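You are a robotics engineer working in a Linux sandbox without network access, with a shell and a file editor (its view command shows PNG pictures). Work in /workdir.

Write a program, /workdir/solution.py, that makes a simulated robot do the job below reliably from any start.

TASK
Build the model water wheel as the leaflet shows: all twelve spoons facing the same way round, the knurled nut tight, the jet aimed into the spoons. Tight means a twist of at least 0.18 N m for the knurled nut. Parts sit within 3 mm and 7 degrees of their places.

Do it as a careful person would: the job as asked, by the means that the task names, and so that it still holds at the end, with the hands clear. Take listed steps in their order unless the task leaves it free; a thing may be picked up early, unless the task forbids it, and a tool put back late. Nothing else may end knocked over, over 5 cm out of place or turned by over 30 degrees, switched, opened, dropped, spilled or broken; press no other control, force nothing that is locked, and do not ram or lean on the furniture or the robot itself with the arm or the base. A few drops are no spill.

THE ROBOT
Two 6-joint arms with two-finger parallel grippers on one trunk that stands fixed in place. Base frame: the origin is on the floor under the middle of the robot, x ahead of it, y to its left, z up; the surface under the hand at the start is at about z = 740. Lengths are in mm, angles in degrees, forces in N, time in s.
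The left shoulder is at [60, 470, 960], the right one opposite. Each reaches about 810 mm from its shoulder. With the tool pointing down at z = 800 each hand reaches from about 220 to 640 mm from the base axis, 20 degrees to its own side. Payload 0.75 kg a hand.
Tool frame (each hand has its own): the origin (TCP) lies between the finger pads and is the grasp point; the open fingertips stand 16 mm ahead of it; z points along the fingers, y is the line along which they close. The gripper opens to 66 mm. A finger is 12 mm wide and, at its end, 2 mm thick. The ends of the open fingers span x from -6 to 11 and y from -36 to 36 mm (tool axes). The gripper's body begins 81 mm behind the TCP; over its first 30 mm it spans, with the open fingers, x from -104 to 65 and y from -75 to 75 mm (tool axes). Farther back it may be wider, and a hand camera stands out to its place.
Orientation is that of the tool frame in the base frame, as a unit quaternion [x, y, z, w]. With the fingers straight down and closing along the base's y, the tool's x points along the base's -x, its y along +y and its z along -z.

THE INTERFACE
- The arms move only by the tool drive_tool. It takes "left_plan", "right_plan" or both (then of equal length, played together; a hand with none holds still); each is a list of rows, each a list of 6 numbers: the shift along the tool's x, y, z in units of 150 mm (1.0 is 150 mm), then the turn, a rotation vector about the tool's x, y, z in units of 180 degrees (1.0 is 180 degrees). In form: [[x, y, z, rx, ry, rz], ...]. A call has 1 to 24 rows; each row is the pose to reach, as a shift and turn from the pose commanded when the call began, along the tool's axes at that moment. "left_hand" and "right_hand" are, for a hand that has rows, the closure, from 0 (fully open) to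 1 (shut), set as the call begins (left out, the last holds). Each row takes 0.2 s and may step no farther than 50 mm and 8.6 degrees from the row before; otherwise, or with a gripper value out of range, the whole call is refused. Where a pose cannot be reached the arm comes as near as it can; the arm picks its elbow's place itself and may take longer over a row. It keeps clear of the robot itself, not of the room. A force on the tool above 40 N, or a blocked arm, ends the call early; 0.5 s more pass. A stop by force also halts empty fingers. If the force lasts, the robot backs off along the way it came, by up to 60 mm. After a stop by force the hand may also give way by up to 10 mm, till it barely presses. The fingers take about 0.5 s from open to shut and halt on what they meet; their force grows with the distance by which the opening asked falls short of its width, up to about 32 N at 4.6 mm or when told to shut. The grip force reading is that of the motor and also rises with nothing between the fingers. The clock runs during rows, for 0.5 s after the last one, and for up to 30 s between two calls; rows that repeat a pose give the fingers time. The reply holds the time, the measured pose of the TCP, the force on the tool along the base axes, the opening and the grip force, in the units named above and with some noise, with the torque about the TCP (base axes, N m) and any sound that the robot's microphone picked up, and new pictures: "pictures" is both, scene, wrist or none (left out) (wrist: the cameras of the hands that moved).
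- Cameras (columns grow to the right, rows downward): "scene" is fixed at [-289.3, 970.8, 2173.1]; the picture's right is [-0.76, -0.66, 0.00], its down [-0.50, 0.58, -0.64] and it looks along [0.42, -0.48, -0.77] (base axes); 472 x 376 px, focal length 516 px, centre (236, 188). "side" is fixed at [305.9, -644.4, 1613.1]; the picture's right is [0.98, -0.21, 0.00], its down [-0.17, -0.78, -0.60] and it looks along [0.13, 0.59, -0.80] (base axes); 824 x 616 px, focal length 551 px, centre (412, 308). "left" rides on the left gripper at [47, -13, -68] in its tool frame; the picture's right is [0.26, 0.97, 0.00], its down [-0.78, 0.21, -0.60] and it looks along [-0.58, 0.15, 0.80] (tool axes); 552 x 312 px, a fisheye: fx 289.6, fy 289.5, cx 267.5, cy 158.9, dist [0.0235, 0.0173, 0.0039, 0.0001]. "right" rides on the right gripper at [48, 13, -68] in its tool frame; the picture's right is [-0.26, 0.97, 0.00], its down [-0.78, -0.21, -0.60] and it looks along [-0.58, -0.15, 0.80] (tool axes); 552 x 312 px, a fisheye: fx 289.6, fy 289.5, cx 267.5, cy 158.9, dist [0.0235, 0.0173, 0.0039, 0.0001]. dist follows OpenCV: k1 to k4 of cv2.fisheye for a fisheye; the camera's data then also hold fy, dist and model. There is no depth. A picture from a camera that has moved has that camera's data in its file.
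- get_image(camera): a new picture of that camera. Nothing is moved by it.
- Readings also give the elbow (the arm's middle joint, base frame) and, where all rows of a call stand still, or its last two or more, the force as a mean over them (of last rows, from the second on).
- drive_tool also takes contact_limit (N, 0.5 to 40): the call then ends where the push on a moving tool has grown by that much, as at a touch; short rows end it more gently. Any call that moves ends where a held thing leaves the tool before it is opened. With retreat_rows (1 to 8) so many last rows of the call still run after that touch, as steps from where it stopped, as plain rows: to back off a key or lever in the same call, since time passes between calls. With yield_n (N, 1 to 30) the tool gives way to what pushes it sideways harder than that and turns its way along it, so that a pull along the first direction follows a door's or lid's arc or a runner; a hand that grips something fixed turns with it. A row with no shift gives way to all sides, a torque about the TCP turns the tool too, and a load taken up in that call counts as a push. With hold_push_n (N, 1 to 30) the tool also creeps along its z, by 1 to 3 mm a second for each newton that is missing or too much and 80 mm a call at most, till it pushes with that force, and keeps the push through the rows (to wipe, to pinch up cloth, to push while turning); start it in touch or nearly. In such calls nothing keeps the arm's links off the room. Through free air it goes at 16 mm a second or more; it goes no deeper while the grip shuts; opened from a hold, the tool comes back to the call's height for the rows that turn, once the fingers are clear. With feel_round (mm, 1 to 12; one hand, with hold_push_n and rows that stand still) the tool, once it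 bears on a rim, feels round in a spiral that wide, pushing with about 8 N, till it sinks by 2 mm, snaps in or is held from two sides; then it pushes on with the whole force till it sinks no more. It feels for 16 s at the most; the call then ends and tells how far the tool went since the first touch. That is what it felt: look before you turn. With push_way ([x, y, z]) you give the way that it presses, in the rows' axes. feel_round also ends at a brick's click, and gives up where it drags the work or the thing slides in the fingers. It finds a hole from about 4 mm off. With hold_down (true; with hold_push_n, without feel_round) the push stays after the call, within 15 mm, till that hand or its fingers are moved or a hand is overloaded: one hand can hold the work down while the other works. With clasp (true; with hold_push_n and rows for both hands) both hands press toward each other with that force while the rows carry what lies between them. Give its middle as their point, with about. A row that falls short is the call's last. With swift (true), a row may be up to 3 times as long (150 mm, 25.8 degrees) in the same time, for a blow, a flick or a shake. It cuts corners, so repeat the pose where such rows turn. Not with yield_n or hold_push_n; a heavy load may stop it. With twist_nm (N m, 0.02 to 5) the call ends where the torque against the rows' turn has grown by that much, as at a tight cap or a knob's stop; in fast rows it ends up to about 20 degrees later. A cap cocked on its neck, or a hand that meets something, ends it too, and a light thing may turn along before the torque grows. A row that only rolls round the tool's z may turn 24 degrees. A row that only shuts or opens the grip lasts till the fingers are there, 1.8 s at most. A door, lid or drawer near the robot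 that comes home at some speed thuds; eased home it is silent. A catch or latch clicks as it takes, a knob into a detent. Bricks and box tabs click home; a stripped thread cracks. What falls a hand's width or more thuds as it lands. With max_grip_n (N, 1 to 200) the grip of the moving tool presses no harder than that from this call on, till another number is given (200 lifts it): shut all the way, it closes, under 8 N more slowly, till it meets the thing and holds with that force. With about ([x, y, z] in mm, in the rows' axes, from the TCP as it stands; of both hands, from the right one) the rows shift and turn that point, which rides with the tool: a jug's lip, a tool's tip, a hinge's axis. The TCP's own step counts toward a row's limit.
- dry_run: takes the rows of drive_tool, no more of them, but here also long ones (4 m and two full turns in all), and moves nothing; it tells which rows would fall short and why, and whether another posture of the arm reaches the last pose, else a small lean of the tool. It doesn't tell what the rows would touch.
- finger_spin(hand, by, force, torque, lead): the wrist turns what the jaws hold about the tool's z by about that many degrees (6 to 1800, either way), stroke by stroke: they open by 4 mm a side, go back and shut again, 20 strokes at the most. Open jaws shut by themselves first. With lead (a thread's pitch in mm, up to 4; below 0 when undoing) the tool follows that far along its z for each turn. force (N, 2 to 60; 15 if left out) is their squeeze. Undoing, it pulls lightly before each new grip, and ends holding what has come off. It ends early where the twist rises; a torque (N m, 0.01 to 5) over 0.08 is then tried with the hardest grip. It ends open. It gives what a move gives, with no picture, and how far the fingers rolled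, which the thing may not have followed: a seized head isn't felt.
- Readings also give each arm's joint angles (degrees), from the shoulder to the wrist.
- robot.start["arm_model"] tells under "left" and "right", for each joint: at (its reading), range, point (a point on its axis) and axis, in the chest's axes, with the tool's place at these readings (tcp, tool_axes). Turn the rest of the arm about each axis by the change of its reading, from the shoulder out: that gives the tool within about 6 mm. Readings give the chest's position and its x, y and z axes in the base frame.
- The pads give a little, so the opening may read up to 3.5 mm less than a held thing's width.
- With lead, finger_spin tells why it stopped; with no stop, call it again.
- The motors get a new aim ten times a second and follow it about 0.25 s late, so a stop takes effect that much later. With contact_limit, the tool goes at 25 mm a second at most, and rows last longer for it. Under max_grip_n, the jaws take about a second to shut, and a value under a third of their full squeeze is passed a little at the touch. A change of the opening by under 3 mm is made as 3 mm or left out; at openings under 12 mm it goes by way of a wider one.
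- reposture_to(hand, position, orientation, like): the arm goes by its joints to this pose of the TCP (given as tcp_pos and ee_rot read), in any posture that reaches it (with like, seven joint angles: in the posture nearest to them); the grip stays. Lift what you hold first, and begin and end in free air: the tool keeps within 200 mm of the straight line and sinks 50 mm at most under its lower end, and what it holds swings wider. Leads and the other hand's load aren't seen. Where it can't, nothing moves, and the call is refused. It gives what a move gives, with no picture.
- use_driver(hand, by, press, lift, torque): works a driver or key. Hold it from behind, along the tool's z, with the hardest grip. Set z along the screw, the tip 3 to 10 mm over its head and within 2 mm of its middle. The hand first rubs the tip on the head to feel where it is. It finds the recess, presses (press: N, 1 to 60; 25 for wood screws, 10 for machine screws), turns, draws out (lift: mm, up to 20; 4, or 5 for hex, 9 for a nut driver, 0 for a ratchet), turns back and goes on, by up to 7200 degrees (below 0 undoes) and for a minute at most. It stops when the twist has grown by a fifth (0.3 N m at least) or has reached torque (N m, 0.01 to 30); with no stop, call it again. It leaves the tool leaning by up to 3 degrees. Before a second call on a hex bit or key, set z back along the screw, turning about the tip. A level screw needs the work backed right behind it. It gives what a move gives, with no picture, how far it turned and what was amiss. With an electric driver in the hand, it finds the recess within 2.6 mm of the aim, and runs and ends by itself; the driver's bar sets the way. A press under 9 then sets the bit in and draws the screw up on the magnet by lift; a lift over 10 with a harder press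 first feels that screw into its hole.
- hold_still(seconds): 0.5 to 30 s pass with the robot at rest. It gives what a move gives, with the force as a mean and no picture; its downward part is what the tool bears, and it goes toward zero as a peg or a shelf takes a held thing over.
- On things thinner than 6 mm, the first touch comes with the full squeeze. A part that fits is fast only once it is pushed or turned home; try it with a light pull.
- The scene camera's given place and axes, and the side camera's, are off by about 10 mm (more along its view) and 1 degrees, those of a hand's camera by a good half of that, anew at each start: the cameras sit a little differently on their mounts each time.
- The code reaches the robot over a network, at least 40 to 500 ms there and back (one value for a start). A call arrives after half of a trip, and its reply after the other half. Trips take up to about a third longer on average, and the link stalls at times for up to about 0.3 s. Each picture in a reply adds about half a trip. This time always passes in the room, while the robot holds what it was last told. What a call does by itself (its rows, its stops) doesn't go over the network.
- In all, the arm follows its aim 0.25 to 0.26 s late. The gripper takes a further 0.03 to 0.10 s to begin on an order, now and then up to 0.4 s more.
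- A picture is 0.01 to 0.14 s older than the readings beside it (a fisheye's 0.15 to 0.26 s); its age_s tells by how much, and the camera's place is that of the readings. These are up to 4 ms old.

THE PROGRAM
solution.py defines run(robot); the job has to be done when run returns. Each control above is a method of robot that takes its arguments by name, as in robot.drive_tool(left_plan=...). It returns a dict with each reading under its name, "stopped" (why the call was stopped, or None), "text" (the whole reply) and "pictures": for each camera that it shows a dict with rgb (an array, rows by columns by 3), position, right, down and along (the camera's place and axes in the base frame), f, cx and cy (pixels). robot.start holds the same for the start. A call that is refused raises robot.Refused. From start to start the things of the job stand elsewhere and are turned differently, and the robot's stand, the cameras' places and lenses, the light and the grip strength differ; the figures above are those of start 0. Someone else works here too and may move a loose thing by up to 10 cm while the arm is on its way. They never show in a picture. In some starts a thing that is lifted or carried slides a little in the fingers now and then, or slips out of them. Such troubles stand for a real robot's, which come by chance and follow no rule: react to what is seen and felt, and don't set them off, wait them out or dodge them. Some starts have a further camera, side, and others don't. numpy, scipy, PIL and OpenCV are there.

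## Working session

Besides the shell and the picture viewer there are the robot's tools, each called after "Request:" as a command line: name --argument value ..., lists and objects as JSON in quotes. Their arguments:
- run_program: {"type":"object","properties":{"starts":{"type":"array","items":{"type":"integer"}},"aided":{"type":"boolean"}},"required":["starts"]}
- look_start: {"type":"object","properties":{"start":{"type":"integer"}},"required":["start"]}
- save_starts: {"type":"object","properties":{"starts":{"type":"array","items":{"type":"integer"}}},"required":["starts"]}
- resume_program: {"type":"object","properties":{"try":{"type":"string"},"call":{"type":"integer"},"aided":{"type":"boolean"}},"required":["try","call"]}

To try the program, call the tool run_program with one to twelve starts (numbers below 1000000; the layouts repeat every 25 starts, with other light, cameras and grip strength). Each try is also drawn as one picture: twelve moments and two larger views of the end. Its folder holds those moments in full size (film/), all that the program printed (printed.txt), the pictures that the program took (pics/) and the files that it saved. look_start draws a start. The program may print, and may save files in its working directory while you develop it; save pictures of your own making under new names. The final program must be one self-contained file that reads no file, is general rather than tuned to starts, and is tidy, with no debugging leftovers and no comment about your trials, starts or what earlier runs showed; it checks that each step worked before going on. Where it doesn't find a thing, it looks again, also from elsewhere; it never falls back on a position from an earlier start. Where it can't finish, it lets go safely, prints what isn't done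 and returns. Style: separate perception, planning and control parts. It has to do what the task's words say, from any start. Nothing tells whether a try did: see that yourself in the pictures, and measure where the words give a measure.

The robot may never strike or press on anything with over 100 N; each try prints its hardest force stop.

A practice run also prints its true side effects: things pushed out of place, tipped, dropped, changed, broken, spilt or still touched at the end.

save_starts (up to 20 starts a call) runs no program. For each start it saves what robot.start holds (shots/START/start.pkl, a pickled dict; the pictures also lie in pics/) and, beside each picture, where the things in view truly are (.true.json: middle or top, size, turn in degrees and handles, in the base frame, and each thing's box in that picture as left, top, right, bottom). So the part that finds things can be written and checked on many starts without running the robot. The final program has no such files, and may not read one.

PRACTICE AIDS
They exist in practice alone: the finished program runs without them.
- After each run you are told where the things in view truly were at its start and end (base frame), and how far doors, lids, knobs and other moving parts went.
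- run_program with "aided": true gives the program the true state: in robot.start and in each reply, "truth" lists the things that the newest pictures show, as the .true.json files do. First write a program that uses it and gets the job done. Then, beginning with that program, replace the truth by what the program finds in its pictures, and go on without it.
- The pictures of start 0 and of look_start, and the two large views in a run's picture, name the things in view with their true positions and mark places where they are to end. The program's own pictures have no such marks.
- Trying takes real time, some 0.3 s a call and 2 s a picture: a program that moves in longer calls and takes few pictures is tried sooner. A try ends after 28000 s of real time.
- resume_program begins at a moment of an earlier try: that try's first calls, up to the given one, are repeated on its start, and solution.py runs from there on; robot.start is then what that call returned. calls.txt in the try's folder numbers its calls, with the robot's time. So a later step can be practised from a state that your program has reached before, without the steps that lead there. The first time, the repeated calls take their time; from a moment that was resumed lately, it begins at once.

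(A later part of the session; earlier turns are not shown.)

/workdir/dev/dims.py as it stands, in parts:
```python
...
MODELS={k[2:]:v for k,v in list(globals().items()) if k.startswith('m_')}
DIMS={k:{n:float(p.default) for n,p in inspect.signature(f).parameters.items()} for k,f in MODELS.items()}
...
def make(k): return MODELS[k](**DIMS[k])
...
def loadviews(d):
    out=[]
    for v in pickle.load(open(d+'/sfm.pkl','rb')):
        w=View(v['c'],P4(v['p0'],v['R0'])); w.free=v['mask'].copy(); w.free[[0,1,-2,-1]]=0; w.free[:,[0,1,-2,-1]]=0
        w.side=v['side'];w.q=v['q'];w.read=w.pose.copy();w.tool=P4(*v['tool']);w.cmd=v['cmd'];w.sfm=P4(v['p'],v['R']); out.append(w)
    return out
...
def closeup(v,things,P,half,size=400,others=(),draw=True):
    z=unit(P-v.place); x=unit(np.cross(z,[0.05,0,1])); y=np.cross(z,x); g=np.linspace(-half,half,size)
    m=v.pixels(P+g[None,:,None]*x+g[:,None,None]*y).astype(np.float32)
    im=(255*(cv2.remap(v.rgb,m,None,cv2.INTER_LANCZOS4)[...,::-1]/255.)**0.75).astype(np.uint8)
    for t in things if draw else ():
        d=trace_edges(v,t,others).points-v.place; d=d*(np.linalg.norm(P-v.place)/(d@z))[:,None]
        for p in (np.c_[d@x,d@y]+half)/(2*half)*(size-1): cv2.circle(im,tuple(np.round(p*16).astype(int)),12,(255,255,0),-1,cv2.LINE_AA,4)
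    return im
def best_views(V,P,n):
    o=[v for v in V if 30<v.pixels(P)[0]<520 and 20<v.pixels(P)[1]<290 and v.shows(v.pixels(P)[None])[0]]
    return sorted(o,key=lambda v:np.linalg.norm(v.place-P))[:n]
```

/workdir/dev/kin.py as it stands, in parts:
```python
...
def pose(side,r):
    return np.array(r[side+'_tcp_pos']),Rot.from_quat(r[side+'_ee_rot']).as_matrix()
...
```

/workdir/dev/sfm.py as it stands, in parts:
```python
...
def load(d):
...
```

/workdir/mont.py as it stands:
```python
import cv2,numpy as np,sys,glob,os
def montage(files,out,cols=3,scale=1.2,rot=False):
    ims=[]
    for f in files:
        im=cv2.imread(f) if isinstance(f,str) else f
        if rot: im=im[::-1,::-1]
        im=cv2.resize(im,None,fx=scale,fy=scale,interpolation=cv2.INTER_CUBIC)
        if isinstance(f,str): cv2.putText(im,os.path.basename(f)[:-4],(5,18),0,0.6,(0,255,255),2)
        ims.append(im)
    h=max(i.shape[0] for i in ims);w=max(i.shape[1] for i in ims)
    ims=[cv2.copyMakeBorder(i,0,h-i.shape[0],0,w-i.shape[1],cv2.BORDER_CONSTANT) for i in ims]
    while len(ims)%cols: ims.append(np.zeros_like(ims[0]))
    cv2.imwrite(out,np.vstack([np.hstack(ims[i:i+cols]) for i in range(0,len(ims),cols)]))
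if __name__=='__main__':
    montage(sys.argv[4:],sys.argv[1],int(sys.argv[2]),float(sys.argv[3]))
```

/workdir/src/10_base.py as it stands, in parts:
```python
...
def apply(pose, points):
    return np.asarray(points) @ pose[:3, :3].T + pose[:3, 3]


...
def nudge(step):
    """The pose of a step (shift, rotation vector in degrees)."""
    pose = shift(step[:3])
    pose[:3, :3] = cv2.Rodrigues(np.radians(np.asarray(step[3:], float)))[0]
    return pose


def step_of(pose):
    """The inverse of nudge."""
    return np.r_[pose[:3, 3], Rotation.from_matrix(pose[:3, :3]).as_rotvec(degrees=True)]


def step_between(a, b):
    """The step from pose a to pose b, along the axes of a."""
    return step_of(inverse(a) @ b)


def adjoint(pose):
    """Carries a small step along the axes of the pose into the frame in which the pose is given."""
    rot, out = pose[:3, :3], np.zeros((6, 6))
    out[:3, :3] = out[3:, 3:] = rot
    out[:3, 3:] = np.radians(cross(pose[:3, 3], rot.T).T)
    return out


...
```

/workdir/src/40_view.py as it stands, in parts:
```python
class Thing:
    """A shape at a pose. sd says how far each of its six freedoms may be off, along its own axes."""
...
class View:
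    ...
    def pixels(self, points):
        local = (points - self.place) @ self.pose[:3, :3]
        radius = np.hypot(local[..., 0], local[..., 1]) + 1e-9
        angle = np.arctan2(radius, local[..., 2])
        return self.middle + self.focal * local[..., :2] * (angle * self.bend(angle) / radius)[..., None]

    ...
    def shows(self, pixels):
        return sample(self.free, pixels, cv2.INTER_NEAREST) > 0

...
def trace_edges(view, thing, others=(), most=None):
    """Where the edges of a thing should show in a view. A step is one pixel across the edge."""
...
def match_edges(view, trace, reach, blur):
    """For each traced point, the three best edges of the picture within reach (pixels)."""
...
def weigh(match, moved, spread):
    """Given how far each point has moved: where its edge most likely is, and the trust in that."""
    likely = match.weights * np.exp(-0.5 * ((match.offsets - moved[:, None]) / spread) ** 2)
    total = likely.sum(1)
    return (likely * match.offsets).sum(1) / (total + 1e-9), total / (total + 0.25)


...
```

Request:
run_program --starts '[4,16,23]' --aided true

```text
start 4: the program ran to its end; ended at 80 s after 38 calls; force stops 0; side effects: none; picture: runs/006_start4/film.png
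truly, at the start (base frame, mm): wheel stand middle [415.0, -90.0, 793.0], turned -90.0 degrees; brass spoon middle [302.0, 364.0, 746.0], turned 20.0 degrees; brass spoon middle [234.0, 272.0, 745.0], turned -92.0 degrees; brass spoon middle [315.0, 233.0, 764.0], turned 1.0 degrees; brass spoon middle [393.0, 73.0, 753.0], turned 152.0 degrees; brass spoon middle [316.0, 152.0, 764.0], turned -1.0 degrees; brass spoon middle [366.0, 199.0, 756.0], turned 80.0 degrees; brass spoon middle [449.0, 325.0, 762.0], turned -177.0 degrees; brass spoon middle [368.0, 290.0, 756.0], turned -14.0 degrees; brass spoon middle [511.0, 318.0, 756.0], turned 73.0 degrees; brass spoon middle [447.0, 189.0, 764.0], turned -1.0 degrees; brass spoon middle [446.0, 149.0, 764.0], turned -1.0 degrees; brass spoon middle [465.0, 355.0, 746.0], turned -173.0 degrees; thrust washer middle [285.0, -509.0, 751.0], turned -12.0 degrees; wooden hub middle [468.0, -333.0, 784.0], turned -92.0 degrees; cover plate middle [315.0, -311.0, 758.0], turned -92.0 degrees
truly, at the end (base frame, mm): wheel stand middle [415.0, -90.0, 793.0], turned -90.0 degrees; brass spoon middle [302.0, 364.0, 746.0], turned 20.0 degrees; brass spoon middle [234.0, 272.0, 745.0], turned -92.0 degrees; brass spoon middle [315.0, 233.0, 764.0], turned 1.0 degrees; brass spoon middle [393.0, 73.0, 753.0], turned 152.0 degrees; brass spoon middle [316.0, 152.0, 764.0], turned -1.0 degrees; brass spoon middle [366.0, 199.0, 756.0], turned 80.0 degrees; brass spoon middle [449.0, 325.0, 762.0], turned -177.0 degrees; brass spoon middle [368.0, 290.0, 756.0], turned -14.0 degrees; brass spoon middle [511.0, 318.0, 756.0], turned 73.0 degrees; brass spoon middle [447.0, 189.0, 764.0], turned -1.0 degrees; brass spoon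 middle [446.0, 149.0, 764.0], turned -1.0 degrees; brass spoon middle [465.0, 355.0, 746.0], turned -173.0 degrees; thrust washer middle [285.0, -509.0, 751.0], turned -12.0 degrees; wooden hub middle [468.0, -333.0, 784.0], turned -92.0 degrees; cover plate middle [315.0, -311.0, 758.0], turned -92.0 degrees
0 66.0 0.0
0.25 50.0 0.0
0.5 33.0 0.1
0.75 17.0 0.1
0.9 5.8 0.1
1 0.0 25.4

start 16: the program crashed; ended at 8 s after 4 calls; force stops 0; side effects: none; picture: runs/006_start16/film.png
truly, at the start (base frame, mm): wheel stand middle [473.0, -74.0, 793.0], turned -179.0 degrees; brass spoon middle [324.0, 433.0, 746.0], turned -95.0 degrees; brass spoon middle [391.0, 429.0, 746.0], turned 49.0 degrees; brass spoon middle [415.0, 250.0, 756.0], turned 88.0 degrees; brass spoon middle [340.0, 212.0, 761.0], turned -168.0 degrees; brass spoon middle [412.0, 113.0, 746.0], turned -169.0 degrees; brass spoon middle [294.0, 409.0, 746.0], turned -98.0 degrees; brass spoon middle [512.0, 394.0, 757.0], turned 111.0 degrees; brass spoon middle [545.0, 383.0, 753.0], turned 91.0 degrees; brass spoon middle [502.0, 280.0, 764.0], turned 0.0 degrees; brass spoon middle [502.0, 240.0, 764.0], turned 0.0 degrees; brass spoon middle [502.0, 200.0, 764.0], turned 0.0 degrees; brass spoon middle [316.0, 136.0, 753.0], turned -88.0 degrees; thrust washer middle [374.0, -408.0, 754.0], turned 0.0 degrees; wooden hub middle [518.0, -304.0, 784.0], turned -91.0 degrees; cover plate middle [365.0, -285.0, 758.0], turned -91.0 degrees
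truly, at the end (base frame, mm): wheel stand middle [473.0, -74.0, 793.0], turned -179.0 degrees; brass spoon middle [324.0, 433.0, 746.0], turned -95.0 degrees; brass spoon middle [391.0, 429.0, 746.0], turned 49.0 degrees; brass spoon middle [415.0, 250.0, 756.0], turned 88.0 degrees; brass spoon middle [340.0, 212.0, 761.0], turned -168.0 degrees; brass spoon middle [412.0, 113.0, 746.0], turned -169.0 degrees; brass spoon middle [294.0, 409.0, 746.0], turned -98.0 degrees; brass spoon middle [512.0, 394.0, 757.0], turned 111.0 degrees; brass spoon middle [545.0, 383.0, 753.0], turned 91.0 degrees; brass spoon middle [502.0, 280.0, 764.0], turned 0.0 degrees; brass spoon middle [502.0, 240.0, 764.0], turned 0.0 degrees; brass spoon middle [502.0, 200.0, 764.0], turned 0.0 degrees; brass spoon middle [316.0, 136.0, 753.0], turned -88.0 degrees; thrust washer middle [374.0, -408.0, 754.0], turned 0.0 degrees; wooden hub middle [518.0, -304.0, 784.0], turned -91.0 degrees; cover plate middle [365.0, -285.0, 758.0], turned -91.0 degrees
Traceback (most recent call last):
  File "/workdir/dev/probe2.py", line 13, in run
    Rr.goq(ik('right',p,R),hold=2,pics='wrist')
    ~~~~~~^^^^^^^^^^^^^^^^^^^^^^^^^^^^^^^^^^^^^
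  File "/workdir/dev/kin.py", line 66, in goq
    poses=[fk(s.side,q0+(q1-q0)*i/n) for i in range(n+1)]
                         ~~^~~
TypeError: unsupported operand type(s) for -: 'NoneType' and 'float'

start 23: the program crashed; ended at 10 s after 6 calls; force stops 0; side effects: none; picture: runs/006_start23/film.png
truly, at the start (base frame, mm): wheel stand middle [413.0, -4.0, 793.0], turned 4.0 degrees; brass spoon middle [348.0, 460.0, 746.0], turned -16.0 degrees; brass spoon middle [321.0, 370.0, 764.0], turned 0.0 degrees; brass spoon middle [500.0, 456.0, 745.0], turned 179.0 degrees; brass spoon middle [322.0, 290.0, 764.0], turned 0.0 degrees; brass spoon middle [322.0, 250.0, 764.0], turned 0.0 degrees; brass spoon middle [322.0, 210.0, 764.0], turned 0.0 degrees; brass spoon middle [231.0, 443.0, 745.0], turned -68.0 degrees; brass spoon middle [446.0, 249.0, 764.0], turned -5.0 degrees; brass spoon middle [270.0, 253.0, 756.0], turned -86.0 degrees; brass spoon middle [412.0, 319.0, 760.0], turned -14.0 degrees; brass spoon middle [252.0, 457.0, 751.0], turned 98.0 degrees; brass spoon middle [393.0, 389.0, 756.0], turned 98.0 degrees; thrust washer middle [357.0, -428.0, 751.0], turned -67.0 degrees; wooden hub middle [470.0, -245.0, 784.0], turned -90.0 degrees; cover plate middle [317.0, -228.0, 758.0], turned -90.0 degrees
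truly, at the end (base frame, mm): wheel stand middle [413.0, -4.0, 793.0], turned 4.0 degrees; brass spoon middle [348.0, 460.0, 746.0], turned -16.0 degrees; brass spoon middle [321.0, 370.0, 764.0], turned 0.0 degrees; brass spoon middle [500.0, 456.0, 745.0], turned 179.0 degrees; brass spoon middle [322.0, 290.0, 764.0], turned 0.0 degrees; brass spoon middle [322.0, 250.0, 764.0], turned 0.0 degrees; brass spoon middle [322.0, 210.0, 764.0], turned 0.0 degrees; brass spoon middle [231.0, 443.0, 745.0], turned -68.0 degrees; brass spoon middle [446.0, 249.0, 764.0], turned -5.0 degrees; brass spoon middle [270.0, 253.0, 756.0], turned -86.0 degrees; brass spoon middle [412.0, 319.0, 760.0], turned -14.0 degrees; brass spoon middle [252.0, 457.0, 751.0], turned 98.0 degrees; brass spoon middle [393.0, 389.0, 756.0], turned 98.0 degrees; thrust washer middle [357.0, -428.0, 751.0], turned -67.0 degrees; wooden hub middle [470.0, -245.0, 784.0], turned -90.0 degrees; cover plate middle [317.0, -228.0, 758.0], turned -90.0 degrees
Traceback (most recent call last):
  File "/workdir/dev/probe2.py", line 13, in run
    Rr.goq(ik('right',p,R),hold=2,pics='wrist')
    ~~~~~~^^^^^^^^^^^^^^^^^^^^^^^^^^^^^^^^^^^^^
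  File "/workdir/dev/kin.py", line 66, in goq
    poses=[fk(s.side,q0+(q1-q0)*i/n) for i in range(n+1)]
                         ~~^~~
TypeError: unsupported operand type(s) for -: 'NoneType' and 'float'
```

```bash
cd /workdir; ls runs/006_start4/pics/*.png runs/006_start16/pics/*.png runs/006_start23/pics/*.png | tr '\n' ' '; python3 - <<'E'
import glob,cv2
from mont import montage
f=sorted(glob.glob('runs/006_start4/pics/*right.png'))[3:6]+sorted(glob.glob('runs/006_start23/pics/*right.png'))[-1:]
montage(f,'v/a.png',2,1.5)
E
```

```text
runs/006_start16/pics/000_left.png runs/006_start16/pics/000_right.png runs/006_start16/pics/000_scene.png runs/006_start16/pics/000_side.png runs/006_start16/pics/003_right.png runs/006_start16/pics/005_right.png runs/006_start23/pics/000_left.png runs/006_start23/pics/000_right.png runs/006_start23/pics/000_scene.png runs/006_start23/pics/000_side.png runs/006_start23/pics/003_right.png runs/006_start23/pics/005_right.png runs/006_start23/pics/006_right.png runs/006_start23/pics/007_right.png runs/006_start4/pics/000_left.png runs/006_start4/pics/000_right.png runs/006_start4/pics/000_scene.png runs/006_start4/pics/000_side.png runs/006_start4/pics/003_right.png runs/006_start4/pics/005_right.png runs/006_start4/pics/006_right.png runs/006_start4/pics/007_right.png runs/006_start4/pics/009_right.png runs/006_start4/pics/018_left.png runs/006_start4/pics/021_left.png runs/006_start4/pics/025_left.png runs/006_start4/pics/027_left.png runs/006_start4/pics/031_left.png runs/006_start4/pics/034_left.png runs/006_start4/pics/039_left.png runs/006_start4/pics/042_left.png runs/006_start4/pics/043_right.png runs/006_start4/pics/045_right.png runs/006_start4/pics/046_right.png runs/006_start4/pics/047_right.png runs/006_start4/pics/049_right.png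 runs/006_start4/pics/050_right.png 
```

View /workdir/v/a.png

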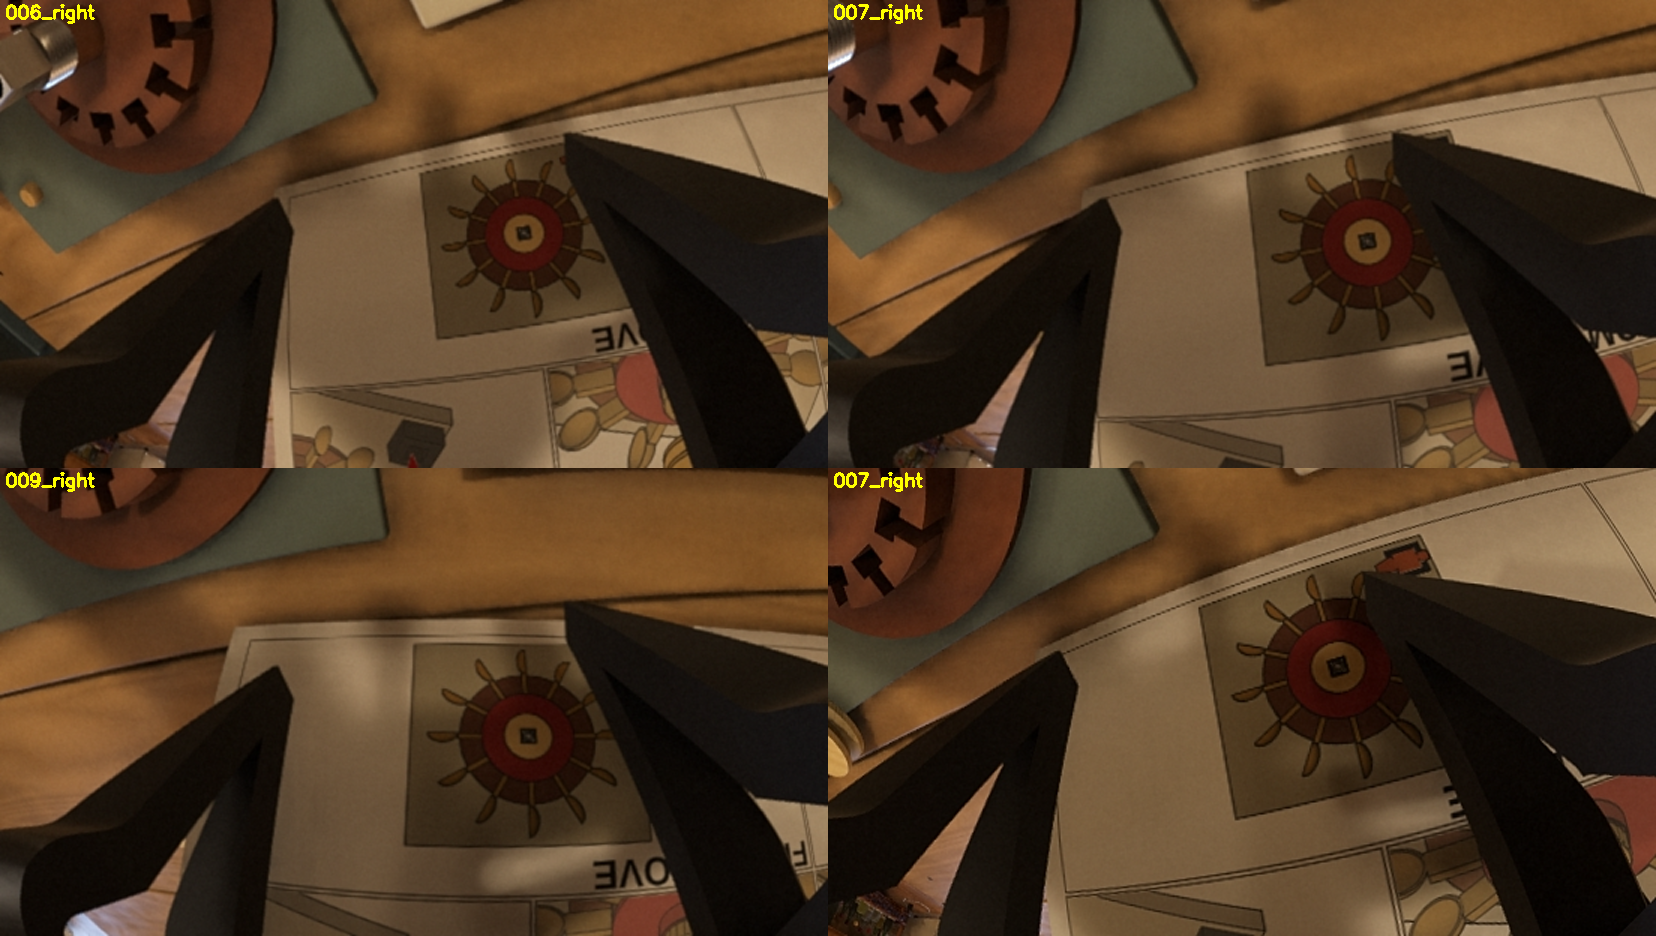

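```bash
cd /workdir; python3 - <<'E'
import glob,cv2,numpy as np
from mont import montage
a=cv2.imread('runs/006_start23/pics/007_right.png')[35:235,230:430]
b=cv2.imread('runs/006_start4/pics/009_right.png')[85:285,255:455]
c=cv2.imread('runs/006_start4/pics/003_right.png')
g=lambda a:np.clip(255*(a/170.)**0.8,0,255).astype(np.uint8)
montage([g(a),g(b)],'v/a.png',2,4)
f=sorted(glob.glob('runs/006_start4/pics/*left.png'))[1:]
montage([g(cv2.imread(x)) for x in f],'v/b.png',3,1.1)
E
```

```text
(no output)
```

View /workdir/v/a.png

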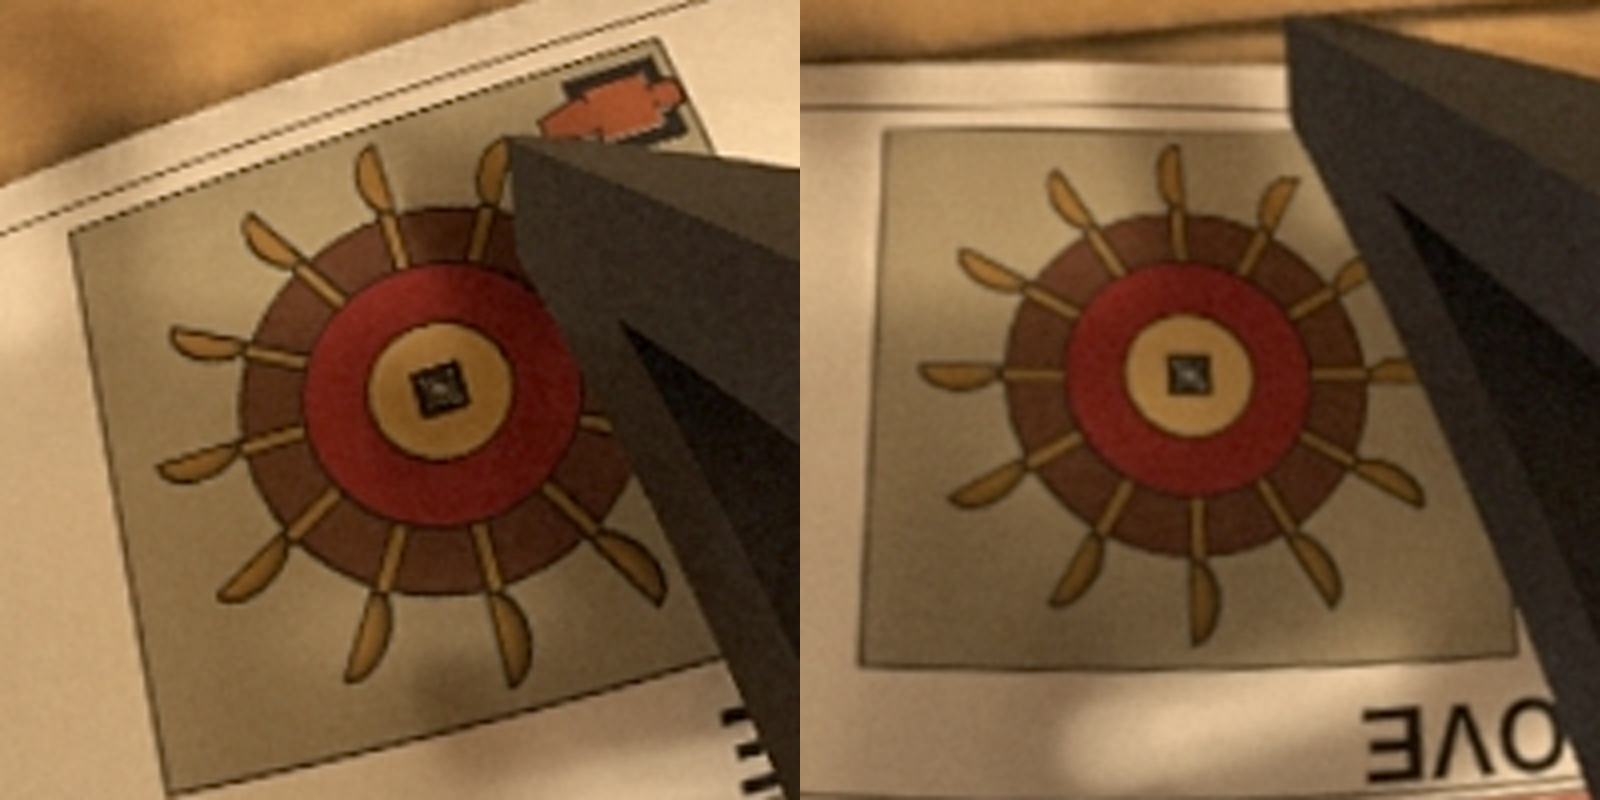

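View /workdir/v/b.png

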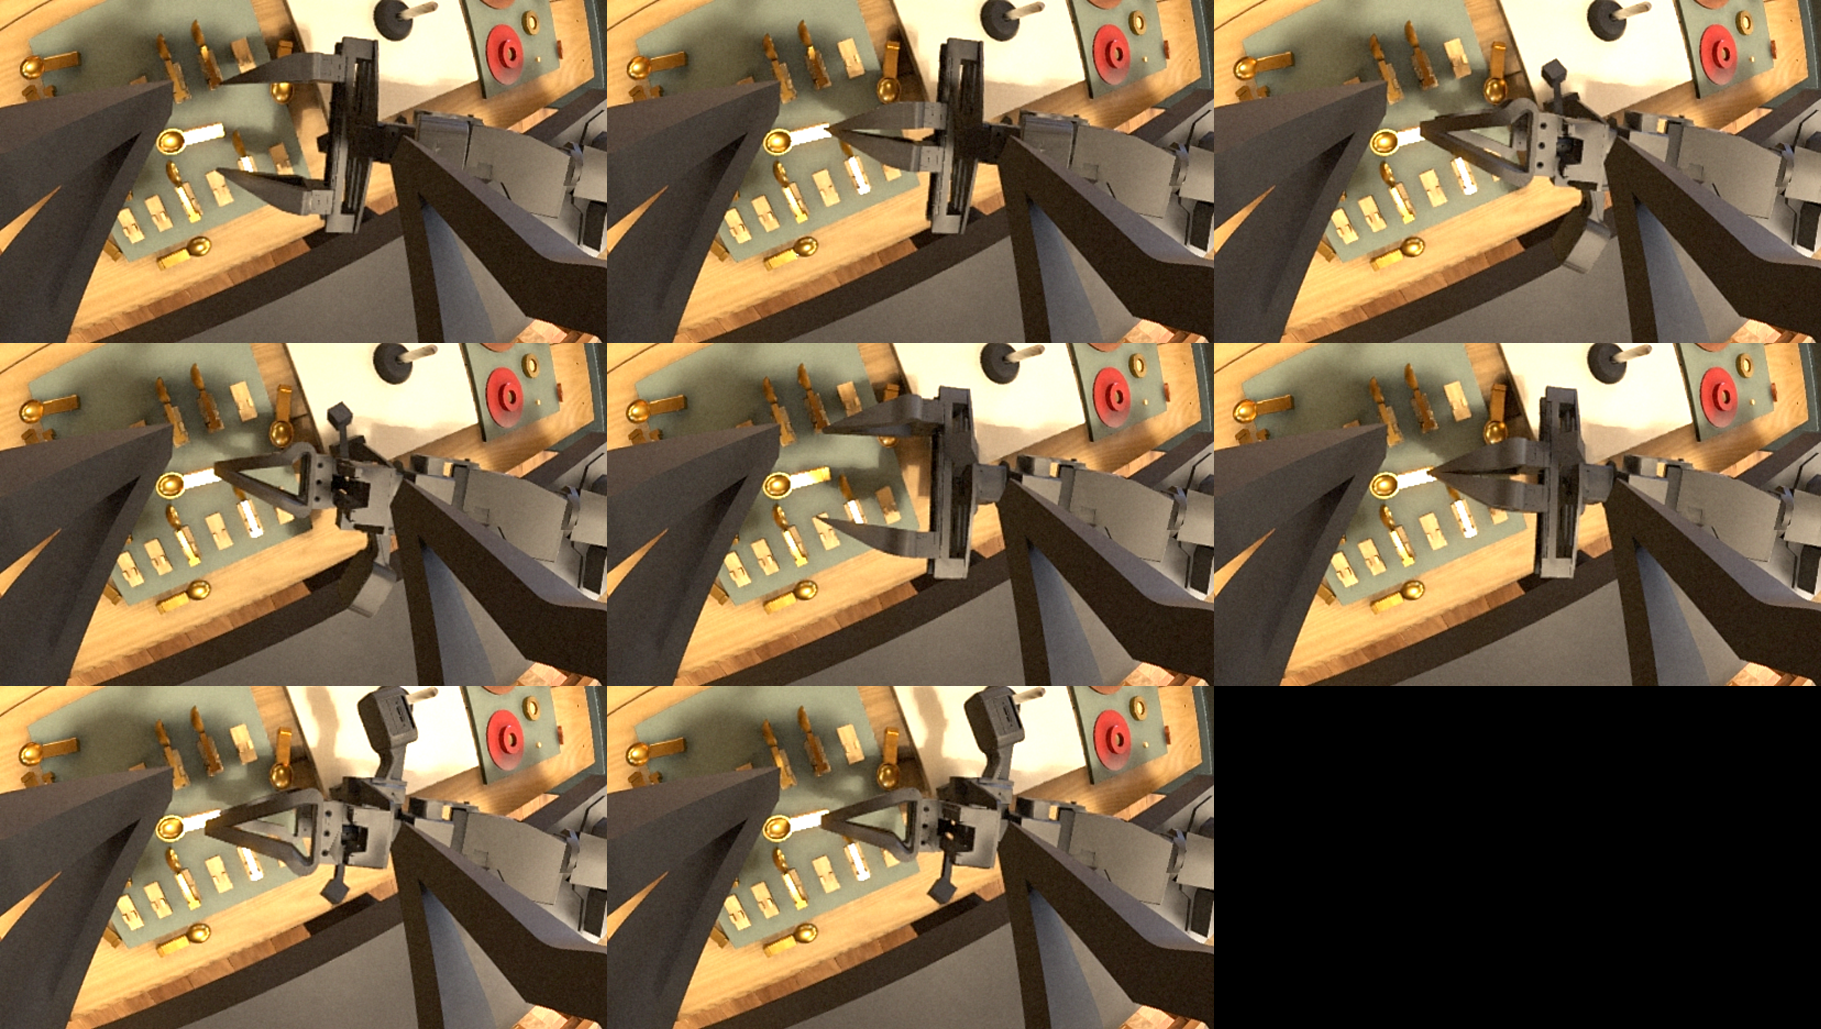

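```bash
cd /workdir; export OMP_NUM_THREADS=1 OPENBLAS_NUM_THREADS=1
cat > dev/ba.py <<'E'
from dims import *
import scipy.sparse as sp, scipy.sparse.linalg as spl
def dshape(k,names):
    base=make(k); out=[]
    for n in names:
        for d in(1e-2,-1e-2,2e-3,-2e-3):
            s=MODELS[k](**{**DIMS[k],n:DIMS[k][n]+d})
            if s.points.shape==base.points.shape and np.abs(s.points-base.points).max()<0.1: out.append((s.points-base.points)/d);break
        else: out.append(np.zeros_like(base.points)); print('no slope',k,n)
    return base,np.array(out).reshape(len(names),len(base.points),3)
def bundle(scenes,free,spreads,most=900,dsd=1.5,maxd=1e9):
    """scenes: list of (views, things); things have .kind, .sd, .prior ; views have .sd,.prior"""
    for spread in spreads:
        S={};slot={};n=0
        for k in {t.kind for _,W in scenes for t in W}:
            S[k]=dshape(k,free.get(k,[])); slot[k]=np.arange(n,n+len(free.get(k,[]))); n+=len(slot[k])
        st=[np.full(n,1/dsd**2)];gone=[np.zeros(n)];mov=[]
        for V,W in scenes:
            for t in W: t.shape=S[t.kind][0]
            for m in V+W:
                if m.sd is not None: slot[id(m)]=np.arange(n,n+6);n+=6;st.append(1/np.square(m.sd));gone.append(step_between(m.prior,m.pose));mov.append(m)
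        st=np.concatenate(st);gone=np.concatenate(gone);M=[]
        for V,W in scenes:
            for v in V:
                for t in W:
                    if np.linalg.norm(t.place-v.place)>maxd or getattr(t,'only',None) and v not in t.only: continue
                    if not v.shows(v.pixels(apply(t.pose,t.shape.points[::25]))).any(): continue
                    tr=trace_edges(v,t,[o for o in W if o.kind in('hub','stand','cover','rack') ],most)
                    if len(tr.ids)<6: continue
                    m=match_edges(v,tr,2.5*spread+1,0.8 if spread<2.5 else 2.0)
                    cols=[slot[t.kind]];J=[np.einsum('kni,ni->nk',S[t.kind][1][:,tr.ids],tr.across@t.pose[:3,:3])]
                    for it,sg in((v,-1),(t,1)):
                        if it.sd is not None: cols.append(slot[id(it)]);J.append(sg*m.slopes@adjoint(it.pose))
                    M.append((m,np.concatenate(cols),np.hstack(J),t,v))
                v.tensors={}
        step=np.zeros(n)
        for nar in(1,.85,.7,.6):
            A=np.diag(st);b=-st*gone
            for m,c,J,t,v in M:
                g,tr=weigh(m,J@step[c],spread*nar);w=J.T*tr/(4+spread**2);A[np.ix_(c,c)]+=w@J;b[c]+=w@g
            step=np.linalg.solve(A,b)
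        for m in mov: m.pose=m.pose@nudge(step[slot[id(m)]])
        for k in S:
            for nme,i in zip(free.get(k,[]),slot[k]): DIMS[k][nme]+=step[i]
        q={}
        for m,c,J,t,v in M: q.setdefault(t.kind,[]).append(weigh(m,J@step[c],0.7)[1])
        print(spread,{k:round(np.concatenate(x).mean(),3) for k,x in q.items()},flush=True)
    for V,W in scenes:
        for t in W: t.shape=make(t.kind)
    for k in free: print(k,{n:round(float(x),2) for n,x in DIMS[k].items()})
def save_dims(): json.dump({k:{n:float(x) for n,x in d.items()} for k,d in DIMS.items()},open('/workdir/dev/dims.json','w'))
def load_scene(s):
    V=loadviews(f'/workdir/runs/005_start{s}'); P,W=pickle.load(open(f'/workdir/runs/005_start{s}/fit.pkl','rb'))
    for v,(p,sc) in zip(V,P): v.pose=p;v.score=sc;v.prior=v.read;v.sd=np.array([15,15,15,5,5,5.])
    T=[];S={}
    for k,p in W.items():
        kind=k.rstrip('0123456789'); 
        if kind not in S: S[kind]=make(kind)
        t=Thing(S[kind],p);t.kind=kind;t.name=k;t.prior=p;T.append(t)
    return V,T
def save_scene(s,V,W): pickle.dump(([(v.pose,v.score) for v in V],{t.name:t.pose for t in W}),open(f'/workdir/runs/005_start{s}/fit.pkl','wb'))
E
(time python3 dev/an4.py 5) 2>&1 | tail -12
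cat > dev/an5.py <<'E'
from ba import *
sc={s:load_scene(s) for s in(0,12)}
for V,W in sc.values():
    for t in W:
        t.sd=np.array([.5,.5,.01,.01,.01,.5]) if t.kind in('hub','stand','cover') else np.array([20,20,.01,.01,.01,3])
fixed=dict(stand=['L','W'],hub=[],cover=[],rack=[],tray=[])
free={k:[n for n in DIMS[k] if n not in f] for k,f in fixed.items()}
bundle([([v for v in V if v.score>0.3],W) for V,W in sc.values()],free,[6,5,4,3,3,2,2,1.5,1.5],dsd=3)
save_dims()
for s,(V,W) in sc.items():
    save_scene(s,V,W)
    for t in W: print(s,t.name,step_of(t.pose))
E
cp runs/005_start0/fit.pkl runs/005_start0/fit0.pkl; cp runs/005_start12/fit.pkl runs/005_start12/fit0.pkl; time python3 dev/an5.py
```

```text
[0.48 0.5  0.47 0.48 0.52 0.54 0.55 0.56 0.53 0.53 0.51 0.5  0.48 0.53 0.51 0.53 0.59 0.61 0.56 0.7  0.55 0.59 0.66 0.8  0.78 0.81 0.68 0.55 0.53 0.5  0.58 0.57 0.74 0.78 0.47 0.5  0.57 0.47 0.53
 0.64 0.62 0.59 0.55 0.52 0.56 0.45 0.51 0.44 0.5  0.54 0.53 0.51 0.59 0.6  0.64 0.59 0.55 0.51 0.55 0.58 0.53 0.52 0.56 0.56 0.51 0.59 0.57 0.61 0.57 0.52 0.59 0.5  0.46 0.54 0.61 0.53 0.5  0.51
 0.53 0.62 0.58 0.6  0.68 0.69 0.58 0.6  0.6  0.64 0.63 0.57 0.56 0.54 0.54 0.43 0.5  0.59 0.68 0.63 0.63 0.58 0.64 0.63 0.52 0.49 0.54 0.51 0.59 0.59 0.53 0.52 0.64 0.75 0.7  0.69 0.57 0.59 0.58
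 0.54 0.49 0.53]

real	0m41.864s
user	0m41.392s
sys	0m0.344s
6 {'tray': np.float64(0.493), 'stand': np.float64(0.53), 'hub': np.float64(0.354), 'cover': np.float64(0.555), 'rack': np.float64(0.343)}
5 {'tray': np.float64(0.557), 'stand': np.float64(0.574), 'hub': np.float64(0.399), 'cover': np.float64(0.593), 'rack': np.float64(0.356)}
4 {'tray': np.float64(0.579), 'stand': np.float64(0.595), 'hub': np.float64(0.429), 'cover': np.float64(0.614), 'rack': np.float64(0.378)}
3 {'tray': np.float64(0.594), 'stand': np.float64(0.61), 'hub': np.float64(0.444), 'cover': np.float64(0.625), 'rack': np.float64(0.396)}
3 {'tray': np.float64(0.597), 'stand': np.float64(0.611), 'hub': np.float64(0.453), 'cover': np.float64(0.628), 'rack': np.float64(0.398)}
2 {'tray': np.float64(0.684), 'stand': np.float64(0.685), 'hub': np.float64(0.585), 'cover': np.float64(0.676), 'rack': np.float64(0.537)}
2 {'tray': np.float64(0.686), 'stand': np.float64(0.688), 'hub': np.float64(0.59), 'cover': np.float64(0.677), 'rack': np.float64(0.543)}
1.5 {'tray': np.float64(0.688), 'stand': np.float64(0.688), 'hub': np.float64(0.592), 'cover': np.float64(0.677), 'rack': np.float64(0.548)}
1.5 {'tray': np.float64(0.688), 'stand': np.float64(0.689), 'hub': np.float64(0.59), 'cover': np.float64(0.677), 'rack': np.float64(0.551)}
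stand {'L': 240.0, 'W': 260.0, 'h': 17.92, 'r0': 29.57, 'z0': 18.88, 'r1': 21.89, 'z1': 31.97, 'ra': 5.85, 'top': 104.56, 'rt': 3.23, 'zt': 100.18, 'sx': -93.3, 'sy': 104.32, 'so': 39.32, 'si': 18.81, 'sh': 37.82}
hub {'R': 76.31, 'f': 4.12, 'rd': 51.9, 'zd': 20.33, 'nw': 3.35, 'tw': 6.3, 'r0': 34.77, 'r1': 42.43, 'rc': 11.75, 'zc': 35.74, 'rt': 11.66, 'zt': 50.7, 'sq': 16.39, 'top': 67.36, 'bore': 5.97}
cover {'R': 52.47, 'f': 1.37, 'rb': 23.68, 'top': 13.85, 'bore': 11.9}
rack {'L': 298.74, 'W': 259.37, 'h': 8.25, 'bl': 43.18, 'bw': 18.02, 'bh': 5.85, 'x1': 26.59, 'x0': -103.48, 'pl': 9.85, 'pw': -0.08, 'py': 8.29, 'px': -3.51, 'ph': 12.79}
tray {'L': 299.86, 'W': 259.95, 'h': 7.74, 'hx': 22.19, 'hy': -88.03, 'ho': 40.18, 'hi': 18.57, 'hh': 20.58, 'ax': -45.05, 'ay': -29.95, 'ar': 10.32, 'ah': 8.75, 'bx': -115.27, 'by': -37.92, 'br': 4.92, 'bh': 6.9, 'cx': 105.29, 'cy': -91.95, 'cr': 6.97, 'ch': 8.66}
0 rack [504.76 310.21 740.     0.01  -0.    -0.04]
0 tray [ 499.33 -269.99  740.     -0.01   -0.     -0.45]
0 stand [515.2   10.21 740.    -0.     0.     0.02]
0 hub [ 564.95 -225.41  750.     -0.     -0.     -0.45]
0 cover [ 411.8  -207.11  750.      0.      0.     -0.  ]
12 rack [405.39 310.25 740.     0.    -0.    -0.08]
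12 tray [ 404.75 -290.11  740.     -0.01   -0.     -0.09]
12 stand [420.25   5.21 740.01  -0.     0.     7.97]
12 hub [ 469.94 -245.21  750.     -0.     -0.     -0.09]
12 cover [ 316.65 -227.91  750.     -0.      0.      0.01]
real	0m37.270s
user	0m36.308s
sys	0m0.911s
```

```bash
cd /workdir; export OMP_NUM_THREADS=1 OPENBLAS_NUM_THREADS=1; python3 -c "
import json
for t in json.load(open('shots/0/pics/000_side.true.json'))['things']: print(t)
" | cut -c1-230 | grep -v spoon; cat > dev/show.py <<'E'
from ba import *
def show(V,W,P,half,idx,size=400,out='/workdir/v/a.png',cols=4,things=None):
    B=best_views(V,P,max(idx)+1); ims=[]
    for i in idx:
        if i<len(B): ims+=[closeup(B[i],things or W,P,half,size,W,False),closeup(B[i],things or W,P,half,size,W)]
    montage(ims,out,cols,1)
if __name__=='__main__':
    V,W=load_scene(0); show(V,W,W[3].place+[0,0,28],62,[0,2,5,8],450)
E
python3 dev/show.py
```

```text
{'name': 'wheel stand', 'centre': [515.0, 10.0, 793.0], 'size': [260.0, 240.0, 106.0], 'yaw': -90.0, 'tilt': 0, 'foot_top_z': [740.0, 846.0], 'box': [380, 243, 529, 367]}
{'name': 'thrust washer', 'centre': [407.0, -337.0, 754.0], 'size': [37.0, 37.0, 8.0], 'yaw': -170.0, 'tilt': 0, 'foot_top_z': [750.0, 758.0], 'box': [424, 465, 449, 491]}
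{'name': 'wooden hub', 'centre': [565.0, -225.0, 784.0], 'size': [147.0, 147.0, 69.0], 'yaw': -90.0, 'tilt': 0, 'foot_top_z': [750.0, 819.0], 'box': [466, 361, 554, 440]}
{'name': 'cover plate', 'centre': [412.0, -207.0, 758.0], 'size': [100.0, 100.0, 16.0], 'yaw': -90.0, 'tilt': 0, 'foot_top_z': [750.0, 766.0], 'box': [392, 379, 452, 434]}
```

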